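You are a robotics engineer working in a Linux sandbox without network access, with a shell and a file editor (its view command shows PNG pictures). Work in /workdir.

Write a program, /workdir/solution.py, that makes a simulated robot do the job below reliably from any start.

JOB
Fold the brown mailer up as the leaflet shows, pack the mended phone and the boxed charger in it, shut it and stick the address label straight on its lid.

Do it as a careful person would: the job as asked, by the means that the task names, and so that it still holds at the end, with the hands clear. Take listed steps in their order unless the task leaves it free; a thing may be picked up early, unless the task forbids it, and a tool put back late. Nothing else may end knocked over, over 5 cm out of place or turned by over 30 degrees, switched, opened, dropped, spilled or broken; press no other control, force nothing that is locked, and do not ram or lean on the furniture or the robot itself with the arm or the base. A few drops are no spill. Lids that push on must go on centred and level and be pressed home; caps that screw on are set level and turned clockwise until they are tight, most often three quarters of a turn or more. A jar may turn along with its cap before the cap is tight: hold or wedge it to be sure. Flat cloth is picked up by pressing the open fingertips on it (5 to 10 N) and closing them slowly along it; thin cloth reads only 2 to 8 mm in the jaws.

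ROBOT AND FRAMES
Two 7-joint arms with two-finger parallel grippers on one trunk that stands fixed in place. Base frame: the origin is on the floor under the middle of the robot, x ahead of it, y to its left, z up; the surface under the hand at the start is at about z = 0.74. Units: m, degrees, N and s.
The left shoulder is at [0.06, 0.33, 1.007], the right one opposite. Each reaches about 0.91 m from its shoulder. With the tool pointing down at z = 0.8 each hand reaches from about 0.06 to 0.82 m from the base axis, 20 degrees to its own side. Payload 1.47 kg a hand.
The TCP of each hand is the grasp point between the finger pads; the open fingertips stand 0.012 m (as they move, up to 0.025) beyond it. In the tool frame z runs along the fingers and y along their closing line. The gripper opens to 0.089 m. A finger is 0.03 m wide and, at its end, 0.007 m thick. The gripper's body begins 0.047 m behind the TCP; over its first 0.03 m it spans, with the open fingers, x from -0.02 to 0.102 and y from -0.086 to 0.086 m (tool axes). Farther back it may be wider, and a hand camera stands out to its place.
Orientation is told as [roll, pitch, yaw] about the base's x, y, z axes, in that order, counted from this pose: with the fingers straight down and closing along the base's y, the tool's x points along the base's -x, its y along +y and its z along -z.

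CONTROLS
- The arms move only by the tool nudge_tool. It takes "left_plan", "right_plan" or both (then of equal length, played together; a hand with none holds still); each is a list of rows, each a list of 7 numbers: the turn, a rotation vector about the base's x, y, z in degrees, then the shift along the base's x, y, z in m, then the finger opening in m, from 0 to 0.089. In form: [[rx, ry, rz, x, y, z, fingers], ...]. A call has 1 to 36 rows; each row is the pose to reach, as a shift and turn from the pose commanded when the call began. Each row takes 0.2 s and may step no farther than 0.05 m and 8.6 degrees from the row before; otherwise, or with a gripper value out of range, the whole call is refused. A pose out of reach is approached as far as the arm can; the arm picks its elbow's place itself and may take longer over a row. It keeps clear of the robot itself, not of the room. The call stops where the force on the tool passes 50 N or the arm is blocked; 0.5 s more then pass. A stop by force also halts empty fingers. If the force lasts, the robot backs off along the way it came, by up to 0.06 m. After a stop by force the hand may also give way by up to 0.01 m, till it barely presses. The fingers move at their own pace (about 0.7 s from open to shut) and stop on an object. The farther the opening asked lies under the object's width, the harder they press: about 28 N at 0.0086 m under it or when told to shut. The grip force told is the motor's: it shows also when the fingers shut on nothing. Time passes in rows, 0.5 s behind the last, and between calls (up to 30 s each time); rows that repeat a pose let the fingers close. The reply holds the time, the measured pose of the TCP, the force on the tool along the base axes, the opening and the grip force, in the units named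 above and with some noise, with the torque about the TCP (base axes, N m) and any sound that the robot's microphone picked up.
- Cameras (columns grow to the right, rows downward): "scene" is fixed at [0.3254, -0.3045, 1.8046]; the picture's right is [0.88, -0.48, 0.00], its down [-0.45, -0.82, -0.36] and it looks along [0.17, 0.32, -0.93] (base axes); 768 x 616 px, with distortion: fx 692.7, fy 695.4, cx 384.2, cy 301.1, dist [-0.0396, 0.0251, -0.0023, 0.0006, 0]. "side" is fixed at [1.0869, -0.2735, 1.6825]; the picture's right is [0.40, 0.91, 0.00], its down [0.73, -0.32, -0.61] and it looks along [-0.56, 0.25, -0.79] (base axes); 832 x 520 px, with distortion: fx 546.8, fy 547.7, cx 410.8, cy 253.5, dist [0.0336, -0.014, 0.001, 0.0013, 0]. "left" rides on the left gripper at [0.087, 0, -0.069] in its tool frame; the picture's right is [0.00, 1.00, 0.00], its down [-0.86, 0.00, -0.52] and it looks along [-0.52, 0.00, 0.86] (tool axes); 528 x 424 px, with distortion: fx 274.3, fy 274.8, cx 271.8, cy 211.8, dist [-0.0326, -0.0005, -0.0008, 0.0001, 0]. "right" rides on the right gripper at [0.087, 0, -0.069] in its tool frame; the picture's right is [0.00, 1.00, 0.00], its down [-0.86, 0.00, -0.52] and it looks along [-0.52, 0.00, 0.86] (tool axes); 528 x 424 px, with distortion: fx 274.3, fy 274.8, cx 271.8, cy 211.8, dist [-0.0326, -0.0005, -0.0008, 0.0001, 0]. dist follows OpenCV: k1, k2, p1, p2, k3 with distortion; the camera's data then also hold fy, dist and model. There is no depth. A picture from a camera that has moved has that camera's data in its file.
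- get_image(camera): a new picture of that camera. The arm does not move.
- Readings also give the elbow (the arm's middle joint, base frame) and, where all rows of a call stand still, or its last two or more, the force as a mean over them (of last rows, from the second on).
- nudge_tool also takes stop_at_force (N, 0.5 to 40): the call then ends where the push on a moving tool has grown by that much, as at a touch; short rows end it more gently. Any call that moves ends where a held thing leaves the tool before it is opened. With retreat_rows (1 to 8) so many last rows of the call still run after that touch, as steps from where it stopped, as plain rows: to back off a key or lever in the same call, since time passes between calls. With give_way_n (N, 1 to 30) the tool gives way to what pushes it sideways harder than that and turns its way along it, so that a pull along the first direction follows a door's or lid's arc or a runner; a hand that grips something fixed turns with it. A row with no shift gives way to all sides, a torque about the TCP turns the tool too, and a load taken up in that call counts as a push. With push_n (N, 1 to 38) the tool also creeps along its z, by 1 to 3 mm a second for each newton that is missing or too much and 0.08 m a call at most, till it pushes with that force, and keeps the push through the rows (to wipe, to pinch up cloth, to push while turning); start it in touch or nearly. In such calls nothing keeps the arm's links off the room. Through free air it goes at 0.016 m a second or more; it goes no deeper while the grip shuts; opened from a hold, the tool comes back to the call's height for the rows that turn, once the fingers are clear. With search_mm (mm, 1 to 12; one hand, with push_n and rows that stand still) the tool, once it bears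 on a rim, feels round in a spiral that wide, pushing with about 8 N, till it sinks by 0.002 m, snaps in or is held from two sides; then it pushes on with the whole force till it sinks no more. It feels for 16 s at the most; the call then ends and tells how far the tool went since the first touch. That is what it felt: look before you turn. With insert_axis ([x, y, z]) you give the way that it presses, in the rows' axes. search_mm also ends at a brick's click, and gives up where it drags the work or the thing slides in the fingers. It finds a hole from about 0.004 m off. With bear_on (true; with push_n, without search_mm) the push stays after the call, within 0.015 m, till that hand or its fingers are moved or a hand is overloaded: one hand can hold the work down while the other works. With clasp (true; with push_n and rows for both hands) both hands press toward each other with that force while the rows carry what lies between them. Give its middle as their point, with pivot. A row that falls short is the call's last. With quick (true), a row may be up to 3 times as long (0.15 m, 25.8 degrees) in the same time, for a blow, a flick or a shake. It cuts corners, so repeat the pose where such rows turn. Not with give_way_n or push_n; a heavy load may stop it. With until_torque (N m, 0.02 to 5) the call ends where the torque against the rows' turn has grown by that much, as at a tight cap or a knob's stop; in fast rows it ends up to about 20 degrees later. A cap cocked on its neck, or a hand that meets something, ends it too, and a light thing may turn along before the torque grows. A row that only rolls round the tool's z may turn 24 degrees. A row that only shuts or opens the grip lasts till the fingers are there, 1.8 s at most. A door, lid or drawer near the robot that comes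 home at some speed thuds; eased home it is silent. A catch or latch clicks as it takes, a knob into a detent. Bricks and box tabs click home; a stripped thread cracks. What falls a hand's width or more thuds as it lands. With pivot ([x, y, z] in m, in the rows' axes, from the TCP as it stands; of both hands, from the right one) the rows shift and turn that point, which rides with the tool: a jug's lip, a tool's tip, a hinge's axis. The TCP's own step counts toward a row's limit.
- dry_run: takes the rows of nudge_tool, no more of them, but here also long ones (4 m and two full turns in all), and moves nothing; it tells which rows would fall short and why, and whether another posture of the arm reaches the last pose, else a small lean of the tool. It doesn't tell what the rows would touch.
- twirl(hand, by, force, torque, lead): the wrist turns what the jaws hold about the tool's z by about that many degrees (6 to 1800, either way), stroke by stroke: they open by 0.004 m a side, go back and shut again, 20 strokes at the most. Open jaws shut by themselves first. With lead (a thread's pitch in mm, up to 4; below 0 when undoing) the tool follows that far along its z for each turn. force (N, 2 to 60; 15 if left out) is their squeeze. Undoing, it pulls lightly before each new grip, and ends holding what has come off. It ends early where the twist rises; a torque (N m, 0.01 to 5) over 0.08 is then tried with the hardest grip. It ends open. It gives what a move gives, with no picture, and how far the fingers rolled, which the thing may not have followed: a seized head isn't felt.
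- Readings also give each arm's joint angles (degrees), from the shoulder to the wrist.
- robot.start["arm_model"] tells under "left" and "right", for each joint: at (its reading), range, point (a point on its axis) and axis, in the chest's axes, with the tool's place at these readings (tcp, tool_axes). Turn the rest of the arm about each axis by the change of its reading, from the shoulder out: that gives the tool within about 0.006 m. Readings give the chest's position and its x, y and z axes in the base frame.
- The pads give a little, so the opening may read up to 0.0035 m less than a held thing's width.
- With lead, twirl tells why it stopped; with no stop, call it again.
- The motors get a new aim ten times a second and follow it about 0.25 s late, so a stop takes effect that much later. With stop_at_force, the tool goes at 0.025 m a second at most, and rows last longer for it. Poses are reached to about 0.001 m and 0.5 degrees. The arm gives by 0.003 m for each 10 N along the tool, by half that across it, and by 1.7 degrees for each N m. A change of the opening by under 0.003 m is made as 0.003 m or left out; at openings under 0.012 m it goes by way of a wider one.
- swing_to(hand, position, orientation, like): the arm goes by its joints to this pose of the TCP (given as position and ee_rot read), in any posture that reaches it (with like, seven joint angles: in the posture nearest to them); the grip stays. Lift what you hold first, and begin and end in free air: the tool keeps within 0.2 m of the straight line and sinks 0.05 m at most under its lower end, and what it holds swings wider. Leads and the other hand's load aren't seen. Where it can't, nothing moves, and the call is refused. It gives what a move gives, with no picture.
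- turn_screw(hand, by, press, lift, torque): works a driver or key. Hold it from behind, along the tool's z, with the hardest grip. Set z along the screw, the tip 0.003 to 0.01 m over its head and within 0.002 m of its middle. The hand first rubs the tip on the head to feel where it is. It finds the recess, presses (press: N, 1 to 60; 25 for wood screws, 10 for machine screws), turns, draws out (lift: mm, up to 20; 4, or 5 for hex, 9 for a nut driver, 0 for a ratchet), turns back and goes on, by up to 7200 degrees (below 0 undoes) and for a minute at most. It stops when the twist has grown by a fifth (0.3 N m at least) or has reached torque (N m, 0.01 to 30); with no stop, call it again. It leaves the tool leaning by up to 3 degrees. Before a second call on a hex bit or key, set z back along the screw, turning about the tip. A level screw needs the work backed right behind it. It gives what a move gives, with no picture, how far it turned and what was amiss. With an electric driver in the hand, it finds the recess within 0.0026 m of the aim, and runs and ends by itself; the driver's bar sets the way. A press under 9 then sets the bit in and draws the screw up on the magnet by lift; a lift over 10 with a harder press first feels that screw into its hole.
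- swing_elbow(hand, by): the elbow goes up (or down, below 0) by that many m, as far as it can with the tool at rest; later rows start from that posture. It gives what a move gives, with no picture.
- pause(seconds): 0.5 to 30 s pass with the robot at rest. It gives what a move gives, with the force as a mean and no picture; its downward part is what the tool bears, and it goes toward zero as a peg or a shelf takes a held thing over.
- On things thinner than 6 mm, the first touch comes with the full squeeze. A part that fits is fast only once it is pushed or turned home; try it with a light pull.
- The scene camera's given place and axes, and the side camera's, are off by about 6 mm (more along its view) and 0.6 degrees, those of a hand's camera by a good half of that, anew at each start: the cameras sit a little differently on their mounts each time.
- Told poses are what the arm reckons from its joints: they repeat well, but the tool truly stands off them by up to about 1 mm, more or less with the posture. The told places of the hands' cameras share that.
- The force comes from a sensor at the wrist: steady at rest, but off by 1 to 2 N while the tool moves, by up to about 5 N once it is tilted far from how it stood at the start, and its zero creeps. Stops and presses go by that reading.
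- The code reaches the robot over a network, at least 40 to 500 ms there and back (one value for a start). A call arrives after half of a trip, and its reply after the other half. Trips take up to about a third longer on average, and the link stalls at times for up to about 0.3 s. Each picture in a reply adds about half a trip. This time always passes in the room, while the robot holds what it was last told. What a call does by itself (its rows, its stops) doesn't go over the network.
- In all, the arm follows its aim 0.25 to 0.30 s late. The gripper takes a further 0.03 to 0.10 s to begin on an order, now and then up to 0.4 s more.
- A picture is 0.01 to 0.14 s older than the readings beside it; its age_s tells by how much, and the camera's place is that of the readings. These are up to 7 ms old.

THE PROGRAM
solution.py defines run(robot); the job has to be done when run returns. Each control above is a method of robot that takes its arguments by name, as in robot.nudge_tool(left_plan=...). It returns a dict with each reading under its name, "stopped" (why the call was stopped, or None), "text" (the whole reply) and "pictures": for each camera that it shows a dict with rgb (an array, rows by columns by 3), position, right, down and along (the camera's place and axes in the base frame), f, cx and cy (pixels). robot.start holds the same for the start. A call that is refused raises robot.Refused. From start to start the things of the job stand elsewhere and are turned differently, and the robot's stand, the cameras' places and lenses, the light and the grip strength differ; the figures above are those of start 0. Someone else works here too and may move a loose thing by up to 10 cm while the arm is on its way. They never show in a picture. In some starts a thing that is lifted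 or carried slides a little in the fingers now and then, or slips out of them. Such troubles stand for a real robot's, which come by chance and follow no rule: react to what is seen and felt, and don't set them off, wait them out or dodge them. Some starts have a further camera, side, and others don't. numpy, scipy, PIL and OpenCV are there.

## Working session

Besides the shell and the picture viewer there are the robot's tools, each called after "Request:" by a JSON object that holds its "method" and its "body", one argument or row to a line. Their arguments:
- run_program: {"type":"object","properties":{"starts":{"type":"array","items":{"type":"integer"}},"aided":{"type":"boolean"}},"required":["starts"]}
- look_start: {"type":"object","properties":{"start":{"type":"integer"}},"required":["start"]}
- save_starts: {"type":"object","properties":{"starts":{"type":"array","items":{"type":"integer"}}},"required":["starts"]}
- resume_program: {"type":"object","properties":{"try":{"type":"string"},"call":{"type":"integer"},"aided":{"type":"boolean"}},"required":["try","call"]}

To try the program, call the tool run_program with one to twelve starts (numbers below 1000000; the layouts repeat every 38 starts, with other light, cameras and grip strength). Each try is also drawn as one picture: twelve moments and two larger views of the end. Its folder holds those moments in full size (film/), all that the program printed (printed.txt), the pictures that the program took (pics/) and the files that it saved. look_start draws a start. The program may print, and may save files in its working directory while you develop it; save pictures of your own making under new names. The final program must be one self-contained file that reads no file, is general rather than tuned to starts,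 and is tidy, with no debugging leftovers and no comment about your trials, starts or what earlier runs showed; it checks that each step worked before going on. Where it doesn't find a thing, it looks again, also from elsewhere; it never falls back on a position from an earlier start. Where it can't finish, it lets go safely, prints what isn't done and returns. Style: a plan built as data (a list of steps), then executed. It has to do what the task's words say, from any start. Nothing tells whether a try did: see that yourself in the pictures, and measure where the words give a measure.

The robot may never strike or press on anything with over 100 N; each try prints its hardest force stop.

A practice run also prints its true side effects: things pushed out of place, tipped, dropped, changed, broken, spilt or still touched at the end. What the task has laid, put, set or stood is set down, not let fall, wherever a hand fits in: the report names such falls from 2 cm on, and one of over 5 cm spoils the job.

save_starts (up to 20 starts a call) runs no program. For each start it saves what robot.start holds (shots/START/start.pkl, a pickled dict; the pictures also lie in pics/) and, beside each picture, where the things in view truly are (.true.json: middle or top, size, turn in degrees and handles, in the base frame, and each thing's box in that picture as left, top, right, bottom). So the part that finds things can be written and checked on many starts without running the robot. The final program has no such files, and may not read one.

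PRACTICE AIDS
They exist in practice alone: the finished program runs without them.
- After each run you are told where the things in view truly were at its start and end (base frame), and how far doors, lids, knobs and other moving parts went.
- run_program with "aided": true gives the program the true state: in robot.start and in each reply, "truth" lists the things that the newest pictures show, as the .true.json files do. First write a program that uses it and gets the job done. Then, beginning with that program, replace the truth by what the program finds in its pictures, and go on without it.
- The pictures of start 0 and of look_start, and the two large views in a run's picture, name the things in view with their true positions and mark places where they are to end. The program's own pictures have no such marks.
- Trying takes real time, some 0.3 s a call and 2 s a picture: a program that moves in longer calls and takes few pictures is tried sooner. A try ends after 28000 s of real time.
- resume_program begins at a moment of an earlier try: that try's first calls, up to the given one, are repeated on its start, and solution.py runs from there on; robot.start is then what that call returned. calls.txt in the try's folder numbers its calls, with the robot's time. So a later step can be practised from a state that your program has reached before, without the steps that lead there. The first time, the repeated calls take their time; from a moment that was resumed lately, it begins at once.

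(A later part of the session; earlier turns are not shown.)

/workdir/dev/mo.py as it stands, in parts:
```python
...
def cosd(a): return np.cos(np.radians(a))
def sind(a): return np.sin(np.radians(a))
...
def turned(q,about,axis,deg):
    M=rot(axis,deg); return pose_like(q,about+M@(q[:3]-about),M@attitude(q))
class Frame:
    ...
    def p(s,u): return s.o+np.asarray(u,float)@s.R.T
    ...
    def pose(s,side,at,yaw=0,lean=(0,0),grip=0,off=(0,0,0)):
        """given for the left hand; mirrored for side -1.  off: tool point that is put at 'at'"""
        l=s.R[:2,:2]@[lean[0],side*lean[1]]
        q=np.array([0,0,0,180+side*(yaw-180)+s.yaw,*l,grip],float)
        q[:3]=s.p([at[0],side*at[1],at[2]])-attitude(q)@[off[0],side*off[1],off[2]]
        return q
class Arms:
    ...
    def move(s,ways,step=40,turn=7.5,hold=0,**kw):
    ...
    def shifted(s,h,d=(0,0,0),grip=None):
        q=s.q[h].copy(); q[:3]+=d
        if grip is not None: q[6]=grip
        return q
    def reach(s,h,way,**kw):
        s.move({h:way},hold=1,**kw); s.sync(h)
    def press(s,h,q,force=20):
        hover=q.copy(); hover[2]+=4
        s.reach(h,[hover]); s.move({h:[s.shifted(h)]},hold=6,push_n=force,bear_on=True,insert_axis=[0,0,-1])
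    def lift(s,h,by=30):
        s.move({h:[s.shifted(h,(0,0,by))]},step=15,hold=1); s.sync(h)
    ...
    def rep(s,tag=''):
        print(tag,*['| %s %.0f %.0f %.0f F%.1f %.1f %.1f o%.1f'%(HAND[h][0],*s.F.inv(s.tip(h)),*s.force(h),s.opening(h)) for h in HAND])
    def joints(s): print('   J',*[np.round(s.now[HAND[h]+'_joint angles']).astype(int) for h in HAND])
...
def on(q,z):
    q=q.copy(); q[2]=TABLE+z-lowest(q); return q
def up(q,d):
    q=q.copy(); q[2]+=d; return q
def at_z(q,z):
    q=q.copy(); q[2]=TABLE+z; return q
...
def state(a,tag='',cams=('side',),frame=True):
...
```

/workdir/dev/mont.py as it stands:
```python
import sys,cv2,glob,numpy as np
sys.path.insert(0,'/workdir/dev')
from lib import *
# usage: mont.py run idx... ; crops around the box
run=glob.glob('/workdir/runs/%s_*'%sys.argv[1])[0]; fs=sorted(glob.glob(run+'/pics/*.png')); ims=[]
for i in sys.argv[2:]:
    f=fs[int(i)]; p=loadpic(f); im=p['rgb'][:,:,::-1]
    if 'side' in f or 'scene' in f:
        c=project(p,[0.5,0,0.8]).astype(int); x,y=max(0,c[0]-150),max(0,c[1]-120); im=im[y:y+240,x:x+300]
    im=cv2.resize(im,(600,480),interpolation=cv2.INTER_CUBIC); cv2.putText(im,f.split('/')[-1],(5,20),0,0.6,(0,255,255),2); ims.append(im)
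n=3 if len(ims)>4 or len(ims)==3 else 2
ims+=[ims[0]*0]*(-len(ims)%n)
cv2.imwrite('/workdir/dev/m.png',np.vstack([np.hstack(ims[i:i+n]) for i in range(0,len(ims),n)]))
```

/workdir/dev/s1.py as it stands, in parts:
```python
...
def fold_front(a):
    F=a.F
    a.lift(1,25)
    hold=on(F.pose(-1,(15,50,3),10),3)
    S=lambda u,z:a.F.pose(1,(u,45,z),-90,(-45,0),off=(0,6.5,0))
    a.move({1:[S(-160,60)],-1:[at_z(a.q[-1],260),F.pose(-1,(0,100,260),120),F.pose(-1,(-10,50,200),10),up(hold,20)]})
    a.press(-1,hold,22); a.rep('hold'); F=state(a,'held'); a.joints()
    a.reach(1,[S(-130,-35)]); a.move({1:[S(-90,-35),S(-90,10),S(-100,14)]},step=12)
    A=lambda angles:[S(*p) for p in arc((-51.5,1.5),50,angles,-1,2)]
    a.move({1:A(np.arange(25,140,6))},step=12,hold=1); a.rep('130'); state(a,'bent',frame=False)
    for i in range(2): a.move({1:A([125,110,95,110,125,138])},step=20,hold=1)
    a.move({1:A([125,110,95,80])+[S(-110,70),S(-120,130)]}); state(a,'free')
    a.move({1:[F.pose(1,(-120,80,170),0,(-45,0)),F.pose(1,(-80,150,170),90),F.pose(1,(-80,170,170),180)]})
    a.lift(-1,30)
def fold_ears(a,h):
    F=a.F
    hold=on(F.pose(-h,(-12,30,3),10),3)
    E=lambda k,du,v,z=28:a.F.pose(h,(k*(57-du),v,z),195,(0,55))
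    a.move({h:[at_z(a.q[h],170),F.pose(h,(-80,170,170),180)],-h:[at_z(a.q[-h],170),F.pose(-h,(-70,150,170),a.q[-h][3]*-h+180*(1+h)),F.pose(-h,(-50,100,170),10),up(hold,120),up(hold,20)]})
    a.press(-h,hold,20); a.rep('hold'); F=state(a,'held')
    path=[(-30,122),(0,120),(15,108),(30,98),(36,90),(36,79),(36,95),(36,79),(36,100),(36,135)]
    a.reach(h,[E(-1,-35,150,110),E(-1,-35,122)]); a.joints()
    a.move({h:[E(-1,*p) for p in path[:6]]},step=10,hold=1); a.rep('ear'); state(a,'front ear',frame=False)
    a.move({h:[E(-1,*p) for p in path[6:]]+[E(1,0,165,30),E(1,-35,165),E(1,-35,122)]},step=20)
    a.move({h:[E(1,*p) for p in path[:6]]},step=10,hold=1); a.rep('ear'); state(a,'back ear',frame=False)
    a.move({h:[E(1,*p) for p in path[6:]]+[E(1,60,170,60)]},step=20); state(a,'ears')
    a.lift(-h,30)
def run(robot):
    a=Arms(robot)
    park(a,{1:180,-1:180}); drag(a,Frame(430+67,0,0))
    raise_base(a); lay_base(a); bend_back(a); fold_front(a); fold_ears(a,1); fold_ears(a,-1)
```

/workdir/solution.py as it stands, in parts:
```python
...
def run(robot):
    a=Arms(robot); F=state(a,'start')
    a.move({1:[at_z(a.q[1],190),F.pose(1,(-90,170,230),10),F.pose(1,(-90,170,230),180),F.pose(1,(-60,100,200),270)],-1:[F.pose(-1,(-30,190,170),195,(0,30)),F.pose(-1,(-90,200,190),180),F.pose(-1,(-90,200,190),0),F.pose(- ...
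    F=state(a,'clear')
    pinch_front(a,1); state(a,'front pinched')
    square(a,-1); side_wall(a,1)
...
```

Request:
{"method": "resume_program", "body": {
  "try": "022_start5",
  "call": 26,
  "aided": true
}}

```text
start 5: the program ran to its end; ended at 92 s after 21 calls; force stops 0; side effects: post box is still touched; post box front is still touched; post box flap is still touched; picture: runs/035_start5/film.png
truly, at the start (base frame, m): brown mailer middle [0.543, 0.072, 0.741], turned -89.0 degrees; mended phone middle [0.687, -0.282, 0.754], turned 139.0 degrees; brown mailer inside top [0.547, 0.072, 0.743], turned -89.0 degrees; boxed charger middle [0.764, -0.194, 0.756], turned 139.0 degrees; address label middle [0.672, 0.381, 0.815], turned -55.0 degrees; brown mailer left front ear middle [0.461, 0.183, 0.741], turned to -0.0 degrees (shut 90.0, open 0.0); brown mailer front wall middle [0.461, 0.071, 0.741], turned to 0.0 degrees (shut 90.0, open 0.0); brown mailer left outer wall middle [0.541, 0.196, 0.741], turned to -0.0 degrees (shut 90.0, open 0.0); brown mailer left wall top middle [0.541, 0.229, 0.741], turned to -0.0 degrees (shut 90.0, open 0.0); brown mailer left inner wall middle [0.54, 0.262, 0.741], turned to -0.0 degrees (shut 90.0, open 0.0); brown mailer left back ear middle [0.622, 0.185, 0.741], turned to 0.0 degrees (shut 90.0, open 0.0); brown mailer right front ear middle [0.463, -0.042, 0.741], turned to -0.0 degrees (shut 90.0, open 0.0); brown mailer back wall middle [0.625, 0.073, 0.741], turned to -0.0 degrees (shut 90.0, open 0.0); brown mailer right outer wall middle [0.544, -0.052, 0.741], turned to -0.0 degrees (shut 90.0, open 0.0); brown mailer right wall top middle [0.544, -0.086, 0.741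], turned to -0.0 degrees (shut 90.0, open 0.0); brown mailer left lid wing middle [0.704, 0.178, 0.741], turned to 0.0 degrees (shut 90.0, open 0.0)
truly, at the end (base frame, m): brown mailer middle [0.501, 0.001, 0.742], turned -90.0 degrees; mended phone middle [0.687, -0.282, 0.754], turned 139.0 degrees; brown mailer inside top [0.505, 0.001, 0.743], turned -90.0 degrees; boxed charger middle [0.764, -0.194, 0.756], turned 139.0 degrees; address label middle [0.672, 0.381, 0.815], turned -55.0 degrees; brown mailer front wall middle [0.42, 0.001, 0.741], turned to -0.5 degrees (shut 90.0, open 0.0); brown mailer back wall middle [0.551, 0.001, 0.772], turned to 93.9 degrees (shut 90.0, open 0.0); brown mailer lid middle [0.556, 0.001, 0.852], turned to -12.2 degrees (shut 90.0, open 0.0); brown mailer right front ear middle [0.421, -0.112, 0.741], turned to 0.4 degrees (shut 90.0, open 0.0); brown mailer right back ear middle [0.565, -0.107, 0.771], turned to -36.4 degrees (shut 90.0, open 0.0); brown mailer right lid wing middle [0.556, -0.103, 0.852], turned to 1.2 degrees (shut 90.0, open 0.0); brown mailer right outer wall middle [0.502, -0.123, 0.742], turned to 0.1 degrees (shut 90.0, open 0.0); brown mailer left front ear middle [0.42, 0.113, 0.741], turned to 0.4 degrees (shut 90.0, open 0.0); brown mailer tuck flap middle [0.567, 0.001, 0.928], turned to -0.0 degrees (shut 90.0, open 0.0); brown mailer left back ear middle [0.564, 0.109, 0.771], turned to -36.4 degrees (shut 90.0, open 0.0); brown mailer right wall top middle [0.502, -0.157, 0.742], turned to 0.4 degrees (shut 90.0, open 0.0)
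truly, parts that move: brown mailer left front ear turns from 90 (shut) to 0 (open) degrees: -0 at the start, -0 to 0.4 on the way, 0.4 at the end; brown mailer front wall turns from 90 (shut) to 0 (open) degrees: 0 at the start, -0.5 to 1.2 on the way, -0.5 at the end; brown mailer left outer wall turns from 90 (shut) to 0 (open) degrees: -0 at the start, -0 to -0 on the way, -0 at the end; brown mailer left wall top turns from 90 (shut) to 0 (open) degrees: -0 at the start, -0 to -0 on the way, -0 at the end; brown mailer left inner wall turns from 90 (shut) to 0 (open) degrees: -0 at the start, -0 to -0 on the way, -0 at the end; brown mailer left back ear turns from 90 (shut) to 0 (open) degrees: 0 at the start, -74.9 to 0.1 on the way, -36.4 at the end; brown mailer right front ear turns from 90 (shut) to 0 (open) degrees: -0 at the start, -0 to 0.4 on the way, 0.4 at the end; brown mailer back wall turns from 90 (shut) to 0 (open) degrees: -0 at the start, -0 to 160.4 on the way, 93.9 at the end
## start [0.5, 0.003, 0.742] -90.0 0 B=41
 | l -153 -28 85 F0.0 0.2 0.0 o0.0 | r -32 -29 57 F0.2 -0.3 -0.4 o0.0
hold | l -29 -21 9 F-4.9 5.9 21.2 o0.0 | r 190 -104 200 F-0.1 -0.1 0.0 o0.0
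## held [0.501, 0.002, 0.742] -90.0 0 B=41
   J [  28   30   27  130 -112   55 -116] [ 24  46  -8  51   6  83 107]
130 | l -30 -20 9 F-4.5 5.2 21.1 o0.0 | r -26 -104 107 F1.1 0.0 0.4 o0.0
## bent [0.501, 0.002, 0.742] -90.0 0 B=125 lid=6 rw=3
pressed | l -30 -21 9 F-4.9 6.4 23.1 o0.0 | r 19 -23 25 F2.2 -3.4 27.7 o0.0
## bent [0.501, 0.002, 0.741] -90.0 0 B=148 lid=-15 lbe=-30 rbe=-30
## free [0.501, 0.001, 0.742] -90.0 0 B=84 rbe=-11
pressed | l -31 -21 9 F-5.2 5.2 22.9 o0.0 | r 16 -27 16 F9.0 -5.5 25.9 o0.0
## bent [0.501, 0.001, 0.741] -90.0 0 B=160 lid=-36 lbe=-75 rbe=-75
## free [0.501, 0.001, 0.742] -90.0 0 B=94 lid=-12 lbe=-36 rbe=-36
```

```bash
cd /workdir
python3 - <<'E'
s=open('/workdir/dev/s1.py').read()
i=s.index('def fold_ears'); j=s.index('def run')
s=s[:i]+'''def fold_ears(a,h):
    F=a.F
    hold=on(F.pose(-h,(-14,30,3),10),3)
    def E(k,e,v,z=34):
        w=92 if k>0 else 68
        return a.F.pose(h,(k*(51.5-(e-(z-1.5)*cosd(w))/sind(w)-6.5),v,z),105,(0,55),off=(15,0,0))
    a.move({h:[at_z(a.q[h],200),F.pose(h,(-80,190,200),150)],-h:[at_z(a.q[-h],200),F.pose(-h,(-90,170,200),a.q[-h][3]*-h+180*(1+h)),F.pose(-h,(-70,100,200),10),up(hold,120),up(hold,20)]})
    a.press(-h,hold,20); a.rep('hold'); F=state(a,'held')
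    path=[(0,116),(18,112),(28,100),(31,90),(27,72)]; back=[(31,90),(31,110),(31,150)]
    a.reach(h,[E(-1,-40,150,110),E(-1,-40,114)]); a.joints()
    a.move({h:[E(-1,*p) for p in path]},step=10,hold=1); a.rep('ear'); state(a,'front ear',frame=False)
    a.move({h:[E(-1,*p) for p in back]+[E(1,-55,150),E(1,-55,112)]},step=20); state(a,'behind',frame=False)
    a.move({h:[E(1,*p) for p in path]},step=10,hold=1); a.rep('ear'); state(a,'back ear',frame=False); a.joints()
    a.move({h:[E(1,*p) for p in back]+[E(1,60,170,70)]},step=20); state(a,'ears')
    a.lift(-h,30)
'''+s[j:]
s=s.replace("hold=on(F.pose(-1,(15,50,3),10),3)","hold=on(F.pose(-1,(14,50,3),10,(-5,0)),3)")
s=s.replace("-1:[at_z(a.q[-1],260),F.pose(-1,(0,100,260),120),F.pose(-1,(-10,50,200),10),up(hold,20)]","-1:[at_z(a.q[-1],260),F.pose(-1,(0,100,260),120),F.pose(-1,(-20,50,240),10),F.pose(-1,(-20,50,60),10),up(hold,20)]")
open('/workdir/dev/s1.py','w').write(s)
E
cat > dev/x.py <<'E'
def run(robot):
    a=Arms(robot); F=state(a,'start'); a.rep()
    fold_front(a); fold_ears(a,1); fold_ears(a,-1)
E
cat dev/mo.py dev/s1.py dev/s2.py dev/x.py > solution.py; tail -1 runs/035_start5/calls.txt
```

```text
47 91.7 s get_image
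```

Request:
{"method": "resume_program", "body": {
  "try": "035_start5",
  "call": 47,
  "aided": true
}}

```text
start 5: the program ran to its end; ended at 187 s after 47 calls; force stops 0; side effects: none; picture: runs/036_start5/film.png
truly, at the start (base frame, m): brown mailer middle [0.543, 0.072, 0.741], turned -89.0 degrees; mended phone middle [0.687, -0.282, 0.754], turned 139.0 degrees; brown mailer inside top [0.547, 0.072, 0.743], turned -89.0 degrees; boxed charger middle [0.764, -0.194, 0.756], turned 139.0 degrees; address label middle [0.672, 0.381, 0.815], turned -55.0 degrees; brown mailer left front ear middle [0.461, 0.183, 0.741], turned to -0.0 degrees (shut 90.0, open 0.0); brown mailer front wall middle [0.461, 0.071, 0.741], turned to 0.0 degrees (shut 90.0, open 0.0); brown mailer left outer wall middle [0.541, 0.196, 0.741], turned to -0.0 degrees (shut 90.0, open 0.0); brown mailer left wall top middle [0.541, 0.229, 0.741], turned to -0.0 degrees (shut 90.0, open 0.0); brown mailer left inner wall middle [0.54, 0.262, 0.741], turned to -0.0 degrees (shut 90.0, open 0.0); brown mailer left back ear middle [0.622, 0.185, 0.741], turned to 0.0 degrees (shut 90.0, open 0.0); brown mailer right front ear middle [0.463, -0.042, 0.741], turned to -0.0 degrees (shut 90.0, open 0.0); brown mailer back wall middle [0.625, 0.073, 0.741], turned to -0.0 degrees (shut 90.0, open 0.0); brown mailer right outer wall middle [0.544, -0.052, 0.741], turned to -0.0 degrees (shut 90.0, open 0.0); brown mailer right wall top middle [0.544, -0.086, 0.741], turned to -0.0 degrees (shut 90.0, open 0.0); brown mailer left lid wing middle [0.704, 0.178, 0.741], turned to 0.0 degrees (shut 90.0, open 0.0)
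truly, at the end (base frame, m): brown mailer middle [0.51, 0.004, 0.741], turned -92.0 degrees; mended phone middle [0.687, -0.282, 0.754], turned 139.0 degrees; brown mailer inside top [0.514, 0.004, 0.743], turned -92.0 degrees; boxed charger middle [0.764, -0.194, 0.756], turned 139.0 degrees; address label middle [0.672, 0.381, 0.815], turned -55.0 degrees; brown mailer front wall middle [0.446, 0.006, 0.769], turned to 65.5 degrees (shut 90.0, open 0.0); brown mailer left front ear middle [0.468, 0.105, 0.776], turned to 65.8 degrees (shut 90.0, open 0.0); brown mailer back wall middle [0.563, 0.002, 0.772], turned to 87.1 degrees (shut 90.0, open 0.0); brown mailer right inner wall middle [0.503, -0.187, 0.742], turned to -0.0 degrees (shut 90.0, open 0.0); brown mailer left back ear middle [0.547, 0.105, 0.771], turned to 57.9 degrees (shut 90.0, open 0.0); brown mailer right wall top middle [0.504, -0.154, 0.742], turned to 0.3 degrees (shut 90.0, open 0.0); brown mailer left outer wall middle [0.514, 0.128, 0.742], turned to 0.0 degrees (shut 90.0, open 0.0); brown mailer right front ear middle [0.461, -0.093, 0.777], turned to 66.1 degrees (shut 90.0, open 0.0); brown mailer right outer wall middle [0.505, -0.12, 0.741], turned to -0.0 degrees (shut 90.0, open 0.0); brown mailer lid middle [0.577, 0.002, 0.851], turned to -12.0 degrees (shut 90.0, open 0.0); brown mailer right back ear middle [0.541, -0.1, 0.771], turned to 54.3 degrees (shut 90.0, open 0.0)
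truly, parts that move: brown mailer left front ear turns from 90 (shut) to 0 (open) degrees: -0 at the start, -0 to 129.7 on the way, 65.8 at the end; brown mailer front wall turns from 90 (shut) to 0 (open) degrees: 0 at the start, -0.5 to 129.8 on the way, 65.5 at the end; brown mailer left outer wall turns from 90 (shut) to 0 (open) degrees: -0 at the start, -0 to -0 on the way, 0 at the end; brown mailer left wall top turns from 90 (shut) to 0 (open) degrees: -0 at the start, -0 to 0.3 on the way, 0.3 at the end; brown mailer left inner wall turns from 90 (shut) to 0 (open) degrees: -0 at the start, -0 to -0 on the way, -0 at the end; brown mailer left back ear turns from 90 (shut) to 0 (open) degrees: 0 at the start, -74.9 to 115.5 on the way, 57.9 at the end; brown mailer right front ear turns from 90 (shut) to 0 (open) degrees: -0 at the start, -0 to 129.6 on the way, 66.1 at the end; brown mailer back wall turns from 90 (shut) to 0 (open) degrees: -0 at the start, -0 to 160.4 on the way, 87.1 at the end
## start [0.501, 0.001, 0.742] -90.0 0 B=94 lid=-12 lbe=-36 rbe=-36
 | l -30 -21 9 F-5.4 5.5 23.3 o0.0 | r 110 -24 34 F0.0 -0.3 0.1 o0.0
hold | l -165 45 55 F0.3 -0.2 0.2 o0.0 | r 16 -48 3 F-6.8 -5.1 23.6 o0.0
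## held [0.497, 0.002, 0.741] -91.0 0 B=86 lid=-11 lbe=-36 rbe=-36
   J [  27   -1   34  155  -89   38 -128] [  20   28   12  117  -15   32 -127]
130 | l -19 43 35 F-1.8 -0.9 3.4 o0.0 | r 24 -47 4 F-2.0 -1.4 21.7 o0.0
## bent [0.503, 0.004, 0.741] -94.0 0 F=130 B=84 lid=-12 lbe=-36 rbe=-36
## free [0.503, 0.004, 0.741] -94.0 0 F=70 B=84 lid=-12 lbe=-36 rbe=-36
hold | l -79 190 200 F0.2 0.0 0.1 o0.0 | r -13 -28 3 F-5.1 -4.1 19.0 o0.0
## held [0.502, 0.003, 0.741] -94.0 0 F=70 B=84 lid=-12 lbe=-36 rbe=-36
   J [  26   19  -24  142   80   64 -143] [  20   29   16  115  -13   37 -122]
ear | l -33 80 23 F0.6 0.8 0.7 o0.0 | r -11 -27 3 F-3.7 -3.4 19.4 o0.0
## front ear [0.503, 0.004, 0.741] -94.0 0 F=71 B=84 lid=-12 lfe=130 lbe=-36 rbe=-36
## behind [0.503, 0.004, 0.741] -94.0 0 F=67 B=86 lid=-12 lbe=-44 rbe=-36
ear | l 12 80 22 F-0.2 0.8 0.5 o0.0 | r -9 -28 3 F-2.5 -4.4 18.9 o0.0
## back ear [0.505, 0.002, 0.741] -96.0 0 F=67 B=91 lfe=66 lbe=116 rbe=-36
   J [  25   33  -19  119   81   67 -131] [  20   29   16  115  -13   37 -122]
## ears [0.505, 0.002, 0.741] -96.0 0 F=67 B=90 lid=-12 lfe=66 lbe=58 rbe=-36
hold | l -13 29 3 F-5.3 4.3 19.9 o0.0 | r -80 -190 200 F-0.2 -0.5 -0.3 o0.0
## held [0.506, 0.001, 0.741] -96.0 0 F=67 B=89 lid=-12 lfe=66 lbe=58 rbe=-36
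   J [  39   28   -5  115    4   37 -143] [  31   14  -22  151   94   57 -144]
ear | l -12 30 3 F-3.0 3.1 19.9 o0.0 | r -32 -80 23 F0.1 -1.0 0.5 o0.0
## front ear [0.508, 0.001, 0.741] -95.0 0 F=71 B=89 lid=-12 lfe=66 rfe=130 lbe=58 rbe=-36
## behind [0.508, 0.001, 0.741] -95.0 0 F=68 B=90 lid=-12 lfe=66 lbe=58 rbe=-41
ear | l -10 32 3 F-0.7 4.4 19.2 o0.0 | r 14 -80 23 F0.4 -1.6 0.8 o0.0
## back ear [0.511, 0.004, 0.741] -92.0 0 F=68 B=88 lfe=66 rfe=91 lbe=58 rbe=109
   J [  39   28   -5  115    4   36 -143] [  30   29  -21  127   92   61 -133]
## ears [0.511, 0.004, 0.741] -92.0 0 F=66 B=87 lid=-12 lfe=66 rfe=66 lbe=58 rbe=54
```

```bash
cd /workdir
cat > dev/s2.py <<'E'
def G(F,h,z,g,u=-51.5): return F.pose(h,(u,52,z),270,grip=g)
def pinch_front(a,h):
    F=a.F
    a.reach(h,[G(F,h,110,72),G(F,h,24,72)])
    a.move({h:[G(F,h,24,g) for g in (60,48,36,24,12,0)]},hold=3); a.rep('pinched')
def bear(a,h,force): a.move({h:[a.shifted(h)]},hold=5,push_n=force,bear_on=True,insert_axis=[0,0,-1])
def raise_flap(a,h):
    F=a.F; U=2
    def K(e,g,r=104,lean=None): return F.pose(h,(U,93.3+r*cosd(e),1.5+r*sind(e)),180,(0,lean or min(62,95-e)),g)
    T=lambda q,t:turned(q,F.p((0,-93.3*h,0)),F.R[:,0],h*t)
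    q0=a.q[-h].copy()
    S=lambda v,z,g:F.pose(h,(U,v,z),180,(0,62),g)
    a.move({h:[at_z(a.q[h],200),F.pose(h,(-60,220,200),180),S(250,120,40),S(245,42,40)]})
    a.move({-h:[T(q0,t) for t in (3,6,8)]},hold=2); a.rep('tilted'); state(a,'tilted',frame=False); a.joints()
    a.move({h:[S(197,40,40),S(197,40,20),S(197,40,8)]},step=15,hold=3); a.rep('fork'); state(a,'fork',frame=False)
    a.move({-h:[T(q0,4),a.shifted(-h,grip=20),G(F,-h,20,50,-58)]},hold=1)
    a.press(-h,G(F,-h,3,50,-58),12); a.rep('level'); F=state(a,'level')
    a.move({h:[K(e,8) for e in np.arange(26,60,6)]},hold=1); a.rep('mid'); state(a,'mid',frame=False)
    a.move({h:[K(e,8) for e in np.arange(62,95,6)]},hold=1); a.rep('top'); state(a,'top',frame=False); a.joints()
    a.move({h:[K(e,20) for e in np.arange(86,49,-6)]+[K(48,20,150)]},hold=1); state(a,'raised')
def roll(a,h):
    F=a.F; U=4
    def R(P,O):
        P,O=np.array(P,float),np.array(O,float); d=P-O
        return F.pose(h,(U,*(P+O)/2),180,(0,np.degrees(np.arctan2(d[1],-d[0]))),np.hypot(*d))
    top=lambda f,r=30:(93.3-r*sind(f),62.5+r*cosd(f))
    a.move({h:[at_z(a.q[h],200),F.pose(h,(U,230,120),180,(0,60),45),R((188,75),(210,36))]})
    a.move({h:[R((v-22,z+39),(v,z)) for v,z in ((150,36),(120,45),(96,45))]},step=10,hold=1); a.rep('in'); state(a,'in',frame=False)
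    for way in ([R(top(60),(95,45)),R(top(90),(95,45))],[R(top(105),(95,41)),R(top(120),(95,39))],[R(top(135,31),(95,38)),R(top(148,29),(95,38))]):
        a.move({h:way},step=5,turn=5,hold=1); a.rep('roll'); state(a,'roll',frame=False)
    a.joints()
    P=lambda z,g=0:F.pose(h,(U,90,z),180,(0,0),g)
    a.move({h:[P(37)]},hold=4); a.rep('pinch'); state(a,'pinched',frame=False)
    a.move({h:[P(37,30)]},hold=3); a.rep('open'); state(a,'open',frame=False)
def run(robot):
    a=Arms(robot); F=state(a,'start')
    a.move({1:[at_z(a.q[1],190),F.pose(1,(-90,170,230),10),F.pose(1,(-90,170,230),180)],-1:[F.pose(-1,(-30,190,170),105,(0,30)),F.pose(-1,(-90,200,190),180),F.pose(-1,(-70,100,190),270)]})
    F=state(a,'clear')
    pinch_front(a,-1); state(a,'front pinched')
    raise_flap(a,1)
    F=a.F; a.lift(-1,21); a.move({-1:[G(F,-1,24,50)]+[G(F,-1,24,g) for g in (36,24,12,0)]},hold=3); bear(a,-1,10); state(a,'front pinched')
    roll(a,1)
E
cat dev/mo.py dev/s1.py dev/s2.py > solution.py; tail -1 runs/036_start5/calls.txt
```

```text
94 187.0 s nudge_tool
```

Request:
{"method": "resume_program", "body": {
  "try": "036_start5",
  "call": 94,
  "aided": true
}}

```text
start 5: the program ran to its end; ended at 251 s after 39 calls; force stops 0; side effects: post box front is still touched; post box left dust is still touched; picture: runs/037_start5/film.png
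truly, at the start (base frame, m): brown mailer middle [0.543, 0.072, 0.741], turned -89.0 degrees; mended phone middle [0.687, -0.282, 0.754], turned 139.0 degrees; brown mailer inside top [0.547, 0.072, 0.743], turned -89.0 degrees; boxed charger middle [0.764, -0.194, 0.756], turned 139.0 degrees; address label middle [0.672, 0.381, 0.815], turned -55.0 degrees; brown mailer left front ear middle [0.461, 0.183, 0.741], turned to -0.0 degrees (shut 90.0, open 0.0); brown mailer front wall middle [0.461, 0.071, 0.741], turned to 0.0 degrees (shut 90.0, open 0.0); brown mailer left outer wall middle [0.541, 0.196, 0.741], turned to -0.0 degrees (shut 90.0, open 0.0); brown mailer left wall top middle [0.541, 0.229, 0.741], turned to -0.0 degrees (shut 90.0, open 0.0); brown mailer left inner wall middle [0.54, 0.262, 0.741], turned to -0.0 degrees (shut 90.0, open 0.0); brown mailer left back ear middle [0.622, 0.185, 0.741], turned to 0.0 degrees (shut 90.0, open 0.0); brown mailer right front ear middle [0.463, -0.042, 0.741], turned to -0.0 degrees (shut 90.0, open 0.0); brown mailer back wall middle [0.625, 0.073, 0.741], turned to -0.0 degrees (shut 90.0, open 0.0); brown mailer right outer wall middle [0.544, -0.052, 0.741], turned to -0.0 degrees (shut 90.0, open 0.0); brown mailer right wall top middle [0.544, -0.086, 0.741], turned to -0.0 degrees (shut 90.0, open 0.0); brown mailer left lid wing middle [0.704, 0.178, 0.741], turned to 0.0 degrees (shut 90.0, open 0.0)
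truly, at the end (base frame, m): brown mailer middle [0.516, -0.015, 0.741], turned -95.0 degrees; mended phone middle [0.687, -0.282, 0.754], turned 139.0 degrees; brown mailer inside top [0.52, -0.015, 0.743], turned -95.0 degrees; boxed charger middle [0.764, -0.194, 0.756], turned 139.0 degrees; address label middle [0.672, 0.381, 0.815], turned -55.0 degrees; brown mailer left back ear middle [0.557, 0.084, 0.77], turned to 58.0 degrees (shut 90.0, open 0.0); brown mailer left front ear middle [0.495, 0.087, 0.771], turned to 66.0 degrees (shut 90.0, open 0.0); brown mailer front wall middle [0.465, -0.01, 0.772], turned to 90.0 degrees (shut 90.0, open 0.0); brown mailer right front ear middle [0.476, -0.11, 0.771], turned to 65.9 degrees (shut 90.0, open 0.0); brown mailer left outer wall middle [0.528, 0.109, 0.741], turned to 0.0 degrees (shut 90.0, open 0.0); brown mailer left lid wing middle [0.598, 0.082, 0.846], turned to -2.7 degrees (shut 90.0, open 0.0); brown mailer left wall top middle [0.531, 0.143, 0.742], turned to 0.8 degrees (shut 90.0, open 0.0); brown mailer right back ear middle [0.538, -0.12, 0.77], turned to 54.1 degrees (shut 90.0, open 0.0); brown mailer right outer wall middle [0.504, -0.138, 0.742], turned to 0.1 degrees (shut 90.0, open 0.0); brown mailer left inner wall middle [0.534, 0.175, 0.743], turned to 0.9 degrees (shut 90.0, open 0.0); brown mailer back wall middle [0.566, -0.019, 0.772], turned to 92.4 degrees (shut 90.0, open 0.0)
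truly, parts that move: brown mailer left front ear turns from 90 (shut) to 0 (open) degrees: -0 at the start, -0 to 129.7 on the way, 66 at the end; brown mailer front wall turns from 90 (shut) to 0 (open) degrees: 0 at the start, -0.5 to 129.8 on the way, 90 at the end; brown mailer left outer wall turns from 90 (shut) to 0 (open) degrees: -0 at the start, -0 to 0.6 on the way, 0 at the end; brown mailer left wall top turns from 90 (shut) to 0 (open) degrees: -0 at the start, -0 to 0.9 on the way, 0.8 at the end; brown mailer left inner wall turns from 90 (shut) to 0 (open) degrees: -0 at the start, -0 to 1 on the way, 0.9 at the end; brown mailer left back ear turns from 90 (shut) to 0 (open) degrees: 0 at the start, -44.5 to 115.5 on the way, 58 at the end; brown mailer right front ear turns from 90 (shut) to 0 (open) degrees: -0 at the start, -0 to 129.6 on the way, 65.9 at the end; brown mailer back wall turns from 90 (shut) to 0 (open) degrees: -0 at the start, -0 to 93.9 on the way, 92.4 at the end
## start [0.51, 0.004, 0.741] -92.0 0 F=66 B=87 lid=-12 lfe=66 rfe=66 lbe=58 rbe=54
## clear [0.51, 0.004, 0.741] -92.0 0 F=66 B=87 lid=-12 lfe=66 rfe=66 rbe=54
pinched | l -89 170 230 F-0.2 0.0 0.5 o0.0 | r -50 -52 27 F0.8 -0.4 3.9 o2.8
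## front pinched [0.512, 0.003, 0.741] -92.0 0 F=89 B=85 lid=-12 lfe=66 rfe=66 lbe=58 rbe=54
tilted | l 1 245 42 F-0.3 0.2 -0.2 o39.5 | r -54 -54 30 F-0.4 -0.3 0.4 o3.2
## tilted [0.51, 0.0, 0.748] -92.0 3 F=88 B=84 lid=-12 rfe=66 rbe=54 ro=3
   J [ -5  34 -13 115  65  80 -62] [ 18  17  16 130   4  30 121]
fork | l 1 197 40 F-0.2 0.0 0.0 o7.7 | r -53 -54 30 F0.0 -0.2 0.3 o2.8
## fork [0.51, -0.009, 0.744] -92.0 3 F=87 B=83 lfe=66 rfe=66 lbe=58 rbe=54
level | l 1 197 40 F-0.4 0.0 0.1 o7.7 | r -54 -52 0 F0.6 -3.1 11.1 o51.4
## level [0.513, -0.007, 0.741] -92.0 0 F=71 B=83 lfe=66 rfe=66 lbe=58 rbe=54
mid | l 2 151 88 F-0.1 0.1 0.2 o7.7 | r -55 -42 0 F-0.9 -3.1 13.1 o52.2
## mid [0.512, -0.007, 0.741] -92.0 0 F=71 B=83 lfe=66 rfe=66 lbe=58 rbe=54
top | l 2 90 106 F-0.4 0.2 0.3 o7.7 | r -56 -42 0 F-0.5 -2.9 11.9 o51.4
## top [0.512, -0.007, 0.741] -92.0 0 F=71 B=83 lid=-13 lfe=66 rfe=66 lbe=58 rbe=54
   J [ 36  15 -10 116   7  48  21] [ 26  23  10 126  -8  31 134]
## raised [0.512, -0.007, 0.741] -92.0 0 F=71 B=83 lfe=66 rfe=66 lbe=58 rbe=54
## front pinched [0.514, -0.009, 0.741] -92.0 0 F=90 B=82 lid=-13 lfe=66 rfe=66 rbe=54
in | l 4 85 65 F-0.6 0.6 -0.2 o44.8 | r -51 -49 25 F-1.3 -2.6 9.5 o3.2
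## in [0.514, -0.009, 0.741] -92.0 0 F=90 B=80 lfe=84 rfe=66 lbe=84 rbe=54
roll | l 4 79 55 F-0.2 0.8 0.3 o36.0 | r -51 -49 25 F-1.2 -2.5 9.4 o3.2
## roll [0.514, -0.009, 0.741] -92.0 0 F=90 B=79 lfe=85 rfe=66 lbe=85 rbe=54
roll | l 7 84 46 F1.1 5.1 3.6 o28.3 | r -51 -49 25 F-2.6 -2.7 12.0 o3.2
## roll [0.514, -0.009, 0.741] -92.0 0 F=90 B=80 lfe=82 rfe=66 lbe=81 rbe=54
roll | l 10 92 44 F2.9 8.7 7.9 o16.8 | r -52 -51 24 F-2.4 -5.3 10.6 o4.6
## roll [0.516, -0.015, 0.741] -95.0 0 F=90 B=91 lfe=72 rfe=66 lbe=69 rbe=54
   J [ 48  24 -21 116  12  41  19] [ 24  19  10 125  -6  36 131]
pinch | l 10 92 44 F2.1 5.0 10.0 o5.3 | r -52 -51 24 F-2.1 -5.1 10.7 o4.6
## pinched [0.516, -0.015, 0.741] -95.0 0 F=90 B=92 lfe=80 rfe=66 lbe=77 rbe=54 lw=-2
open | l 10 93 44 F2.5 5.7 8.6 o30.1 | r -52 -51 24 F-2.1 -5.0 10.7 o4.6
## open [0.516, -0.015, 0.741] -95.0 0 F=90 B=92 lfe=66 rfe=66 lbe=58 rbe=54 lw=-3
```

```bash
cd /workdir; python3 dev/mont.py 037 2 3 4 12
```

```text
(no output)
```

View /workdir/dev/m.png

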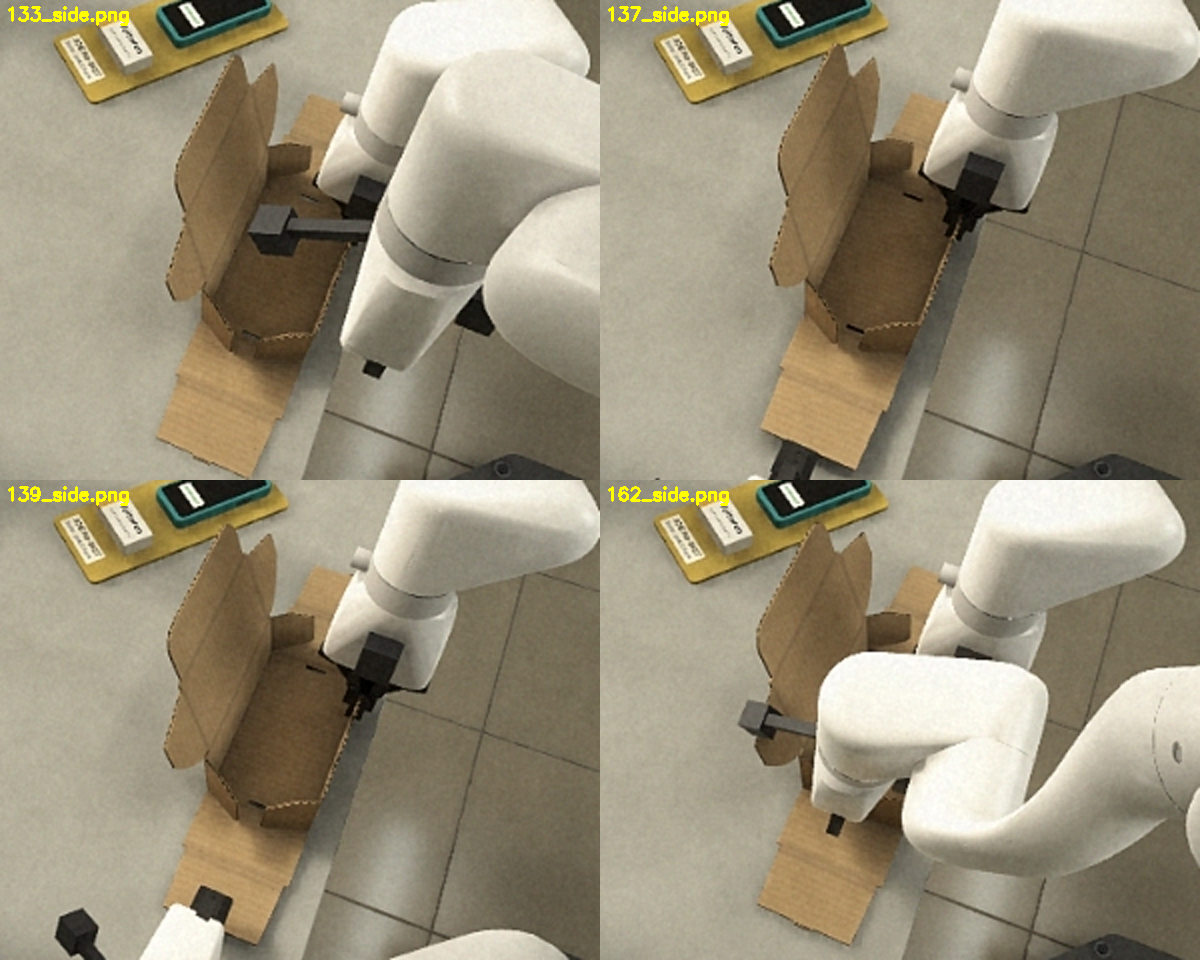

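```bash
cd /workdir
python3 - <<'E'
s=open('/workdir/dev/s2.py').read()
i=s.index('def raise_flap'); j=s.index('def roll')
s=s[:i]+'''def raise_flap(a,h):
    F=a.F; U=-14
    def K(e,g,r=104): return F.pose(h,(U,93.3+r*cosd(e),1.5+r*sind(e)),180,(0,min(58,98-e)),g)
    T=lambda t,g=0:G(F,-h,24+103*sind(t),g,51.5-103*cosd(t))
    S=lambda v,z,g:F.pose(h,(U,v,z),180,(0,58),g)
    a.move({h:[at_z(a.q[h],200),F.pose(h,(-60,220,200),180),S(250,120,44),S(248,38,44)]})
    a.move({-h:[T(t) for t in range(4,29,4)]},hold=2); a.rep('tilted'); state(a,'tilted',frame=False); a.joints()
    a.move({h:[S(187,36,44)]},step=15,hold=1); a.rep('fork'); state(a,'fork',frame=False)
    a.move({-h:[T(t) for t in (24,20,16,12,8,4,1)]},hold=1); state(a,'down',frame=False)
    a.move({-h:[T(1,20),G(F,-h,24,50,-58)]},hold=1)
    a.press(-h,G(F,-h,3,50,-58),12); a.rep('level'); state(a,'level',frame=False)
    a.move({h:[S(190,36,26),K(22,8)]},hold=3); a.rep('closed'); state(a,'closed',frame=False)
    a.move({h:[K(e,8) for e in np.arange(28,60,6)]},hold=1); a.rep('mid'); state(a,'mid',frame=False)
    a.move({h:[K(e,8) for e in np.arange(62,93,6)]},hold=1); a.rep('top'); state(a,'top',frame=False); a.joints()
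    a.move({h:[K(e,20) for e in np.arange(86,49,-6)]+[K(48,20,150)]},hold=1); state(a,'raised')
'''+s[j:]
i=s.index('def run')
s=s[:i]+'''def run(robot):
    a=Arms(robot); F=state(a,'start')
    raise_flap(a,1)
'''
open('/workdir/dev/s2.py','w').write(s)
E
cat dev/mo.py dev/s1.py dev/s2.py > solution.py; sed -n 94,104p runs/037_start5/calls.txt
```

```text
94 187.0 s nudge_tool
95 187.0 s get_image
96 194.9 s nudge_tool
97 196.0 s nudge_tool
98 196.1 s get_image
99 198.1 s nudge_tool
100 205.9 s nudge_tool
101 206.0 s get_image
102 209.4 s nudge_tool
103 211.0 s nudge_tool
104 211.0 s get_image
```

Request:
{"method": "resume_program", "body": {
  "try": "037_start5",
  "call": 101,
  "aided": true
}}

```text
start 5: the program ran to its end; ended at 229 s after 20 calls; force stops 0; side effects: post box is still touched; picture: runs/038_start5/film.png
truly, at the start (base frame, m): brown mailer middle [0.543, 0.072, 0.741], turned -89.0 degrees; mended phone middle [0.687, -0.282, 0.754], turned 139.0 degrees; brown mailer inside top [0.547, 0.072, 0.743], turned -89.0 degrees; boxed charger middle [0.764, -0.194, 0.756], turned 139.0 degrees; address label middle [0.672, 0.381, 0.815], turned -55.0 degrees; brown mailer left front ear middle [0.461, 0.183, 0.741], turned to -0.0 degrees (shut 90.0, open 0.0); brown mailer front wall middle [0.461, 0.071, 0.741], turned to 0.0 degrees (shut 90.0, open 0.0); brown mailer left outer wall middle [0.541, 0.196, 0.741], turned to -0.0 degrees (shut 90.0, open 0.0); brown mailer left wall top middle [0.541, 0.229, 0.741], turned to -0.0 degrees (shut 90.0, open 0.0); brown mailer left inner wall middle [0.54, 0.262, 0.741], turned to -0.0 degrees (shut 90.0, open 0.0); brown mailer left back ear middle [0.622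, 0.185, 0.741], turned to 0.0 degrees (shut 90.0, open 0.0); brown mailer right front ear middle [0.463, -0.042, 0.741], turned to -0.0 degrees (shut 90.0, open 0.0); brown mailer back wall middle [0.625, 0.073, 0.741], turned to -0.0 degrees (shut 90.0, open 0.0); brown mailer right outer wall middle [0.544, -0.052, 0.741], turned to -0.0 degrees (shut 90.0, open 0.0); brown mailer right wall top middle [0.544, -0.086, 0.741], turned to -0.0 degrees (shut 90.0, open 0.0); brown mailer left lid wing middle [0.704, 0.178, 0.741], turned to 0.0 degrees (shut 90.0, open 0.0)
truly, at the end (base frame, m): brown mailer middle [0.512, 0.001, 0.741], turned -91.0 degrees; mended phone middle [0.687, -0.282, 0.754], turned 139.0 degrees; brown mailer inside top [0.516, 0.001, 0.743], turned -91.0 degrees; boxed charger middle [0.764, -0.194, 0.756], turned 139.0 degrees; address label middle [0.672, 0.381, 0.815], turned -55.0 degrees; brown mailer front wall middle [0.447, 0.002, 0.769], turned to 64.1 degrees (shut 90.0, open 0.0); brown mailer right front ear middle [0.464, -0.098, 0.777], turned to 66.0 degrees (shut 90.0, open 0.0); brown mailer left inner wall middle [0.514, 0.169, 0.803], turned to 1.3 degrees (shut 90.0, open 0.0); brown mailer right outer wall middle [0.51, -0.123, 0.742], turned to 0.8 degrees (shut 90.0, open 0.0); brown mailer left wall top middle [0.514, 0.145, 0.782], turned to 1.3 degrees (shut 90.0, open 0.0); brown mailer right back ear middle [0.556, -0.103, 0.775], turned to 54.2 degrees (shut 90.0, open 0.0); brown mailer right wall top middle [0.509, -0.157, 0.742], turned to 0.3 degrees (shut 90.0, open 0.0); brown mailer back wall middle [0.575, 0.0, 0.77], turned to 67.7 degrees (shut 90.0, open 0.0); brown mailer left outer wall middle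 [0.513, 0.118, 0.761], turned to 38.5 degrees (shut 90.0, open 0.0); brown mailer left front ear middle [0.467, 0.101, 0.777], turned to 65.9 degrees (shut 90.0, open 0.0); brown mailer right inner wall middle [0.509, -0.19, 0.743], turned to -0.0 degrees (shut 90.0, open 0.0)
truly, parts that move: brown mailer left front ear turns from 90 (shut) to 0 (open) degrees: -0 at the start, -0 to 86.4 on the way, 65.9 at the end; brown mailer front wall turns from 90 (shut) to 0 (open) degrees: 0 at the start, 0 to 89.5 on the way, 64.1 at the end; brown mailer left outer wall turns from 90 (shut) to 0 (open) degrees: -0 at the start, -0 to 84 on the way, 38.5 at the end; brown mailer left wall top turns from 90 (shut) to 0 (open) degrees: -0 at the start, -0 to 7.8 on the way, 1.3 at the end; brown mailer left inner wall turns from 90 (shut) to 0 (open) degrees: -0 at the start, -0 to 6.8 on the way, 1.3 at the end; brown mailer left back ear turns from 90 (shut) to 0 (open) degrees: 0 at the start, 0 to 86.8 on the way, 86.8 at the end; brown mailer right front ear turns from 90 (shut) to 0 (open) degrees: -0 at the start, -0 to 66.1 on the way, 66 at the end; brown mailer back wall turns from 90 (shut) to 0 (open) degrees: -0 at the start, -0 to 87.1 on the way, 67.7 at the end
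## start [0.512, 0.003, 0.741] -92.0 0 F=89 B=85 lid=-12 lfe=66 rfe=66 lbe=58 rbe=54
tilted | l -14 248 39 F-0.1 0.0 0.1 o44.4 | r -41 -52 70 F-0.3 -0.5 -0.1 o2.8
## tilted [0.517, 0.002, 0.763] -92.0 25 F=66 B=82 lfe=66 rfe=66 rbe=54
   J [ -3  31 -14 119  64  76 -62] [ 23  16  12 120  -5  44 130]
fork | l -14 187 37 F-0.4 0.3 0.0 o44.4 | r -41 -52 70 F-0.1 -0.6 -0.2 o3.2
## fork [0.517, 0.002, 0.763] -92.0 25 F=66 B=82 lfe=66 rfe=66 lbe=58 rbe=54 lo=2
## down [0.512, 0.002, 0.741] -92.0 0 F=90 B=81 lfe=66 rfe=66 lbe=58 rbe=54 lo=9 lt=5 li=4
level | l -14 187 37 F-0.6 0.4 -0.4 o44.4 | r -55 -51 0 F1.3 -3.5 12.7 o52.2
## level [0.514, 0.0, 0.741] -92.0 0 F=71 B=81 lfe=66 rfe=66 lbe=58 rbe=54 lo=9 lt=4 li=4
closed | l -15 190 41 F-0.6 0.5 -0.5 o8.8 | r -55 -51 0 F1.1 -3.4 12.7 o52.5
## closed [0.513, 0.0, 0.741] -91.0 0 F=71 B=81 lfe=66 rfe=66 lbe=58 rbe=54 lo=15 lt=8 li=7
mid | l -14 148 90 F-0.3 1.0 0.0 o8.8 | r -55 -51 -0 F1.4 -3.1 11.7 o52.2
## mid [0.512, 0.001, 0.741] -91.0 0 F=68 B=68 lfe=69 rfe=66 lbe=69 rbe=54 lo=50 lt=8 li=7
top | l -14 90 106 F0.1 1.2 0.9 o8.8 | r -55 -51 -0 F1.5 -3.0 11.6 o51.4
## top [0.512, 0.001, 0.741] -91.0 0 F=64 lfe=86 rfe=66 lbe=87 rbe=54 lo=84 lt=7 li=6
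   J [ 32  11  -7 122  10  45  18] [ 25  23  10 125  -8  32 133]
## raised [0.512, 0.001, 0.741] -91.0 0 F=64 B=68 lfe=66 rfe=66 rbe=54 lo=38
```

```bash
cd /workdir
python3 - <<'E'
s=open('/workdir/dev/s1.py').read()
i=s.index('def fold_ears'); j=s.index('def run')
s=s[:i]+'''def fold_ears(a,h):
    F=a.F
    def E(k,e,v,z=33): return F.pose(h,(k*(45-e),v,z),100,(0,55),off=(15,0,0))
    a.reach(h,[at_z(a.q[h],200),F.pose(h,(-90,190,200),150),E(-1,-30,150,110),E(-1,-30,114)]); a.joints()
    for k,last in ((-1,17),(1,10)):
        path=[(0,116),(18,114),(30,104),(36,90),(34,76),(27,64),(last,57)]
        for i in range(2):
            a.move({h:[E(k,*p) for p in path[3*i:]]},step=10,hold=2); a.rep('ear'); state(a,'ear',frame=False)
            a.move({h:[E(k,*p) for p in ((27,64),(34,76),(36,90),(36,112))]},step=15,hold=1); state(a,'free',frame=False)
        a.move({h:[E(k,36,150)]+([E(1,-55,150),E(1,-55,112)] if k<0 else [E(1,60,170,70)])},step=20)
'''+s[j:]
open('/workdir/dev/s1.py','w').write(s)
E
cat > dev/x.py <<'E'
def yaw_of(a,h): return 180+h*(a.q[h][3]-a.F.yaw-180)
def to_pinch(a,h):
    F=a.F
    a.move({h:[at_z(a.q[h],200),F.pose(h,(-90,190,200),yaw_of(a,h)),F.pose(h,(-90,190,200),180),F.pose(h,(-70,100,190),270)]})
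    state(a,'clear'); pinch_front(a,h); bear(a,h,10); state(a,'front pinched')
def let_go(a,h):
    F=a.F
    a.move({h:[G(F,h,26,0),G(F,h,26,30),G(F,h,26,72)]},hold=2); a.move({h:[G(F,h,190,72),F.pose(h,(-90,190,200),230)]})
def run(robot):
    a=Arms(robot); F=state(a,'start'); a.rep()
    to_pinch(a,-1); fold_ears(a,1); let_go(a,-1); to_pinch(a,1); fold_ears(a,-1); state(a,'end')
E
cat dev/mo.py dev/s1.py dev/s2.py dev/x.py > solution.py; sed -n 48,66p runs/036_start5/calls.txt | awk '{printf "%s:%s ", $1, substr($4,1,1)}'
```

```text
48:g 49:n 50:n 51:n 52:n 53:n 54:g 55:n 56:n 57:n 58:g 59:n 60:n 61:n 62:g 63:n 64:n 65:n 66:n 
```

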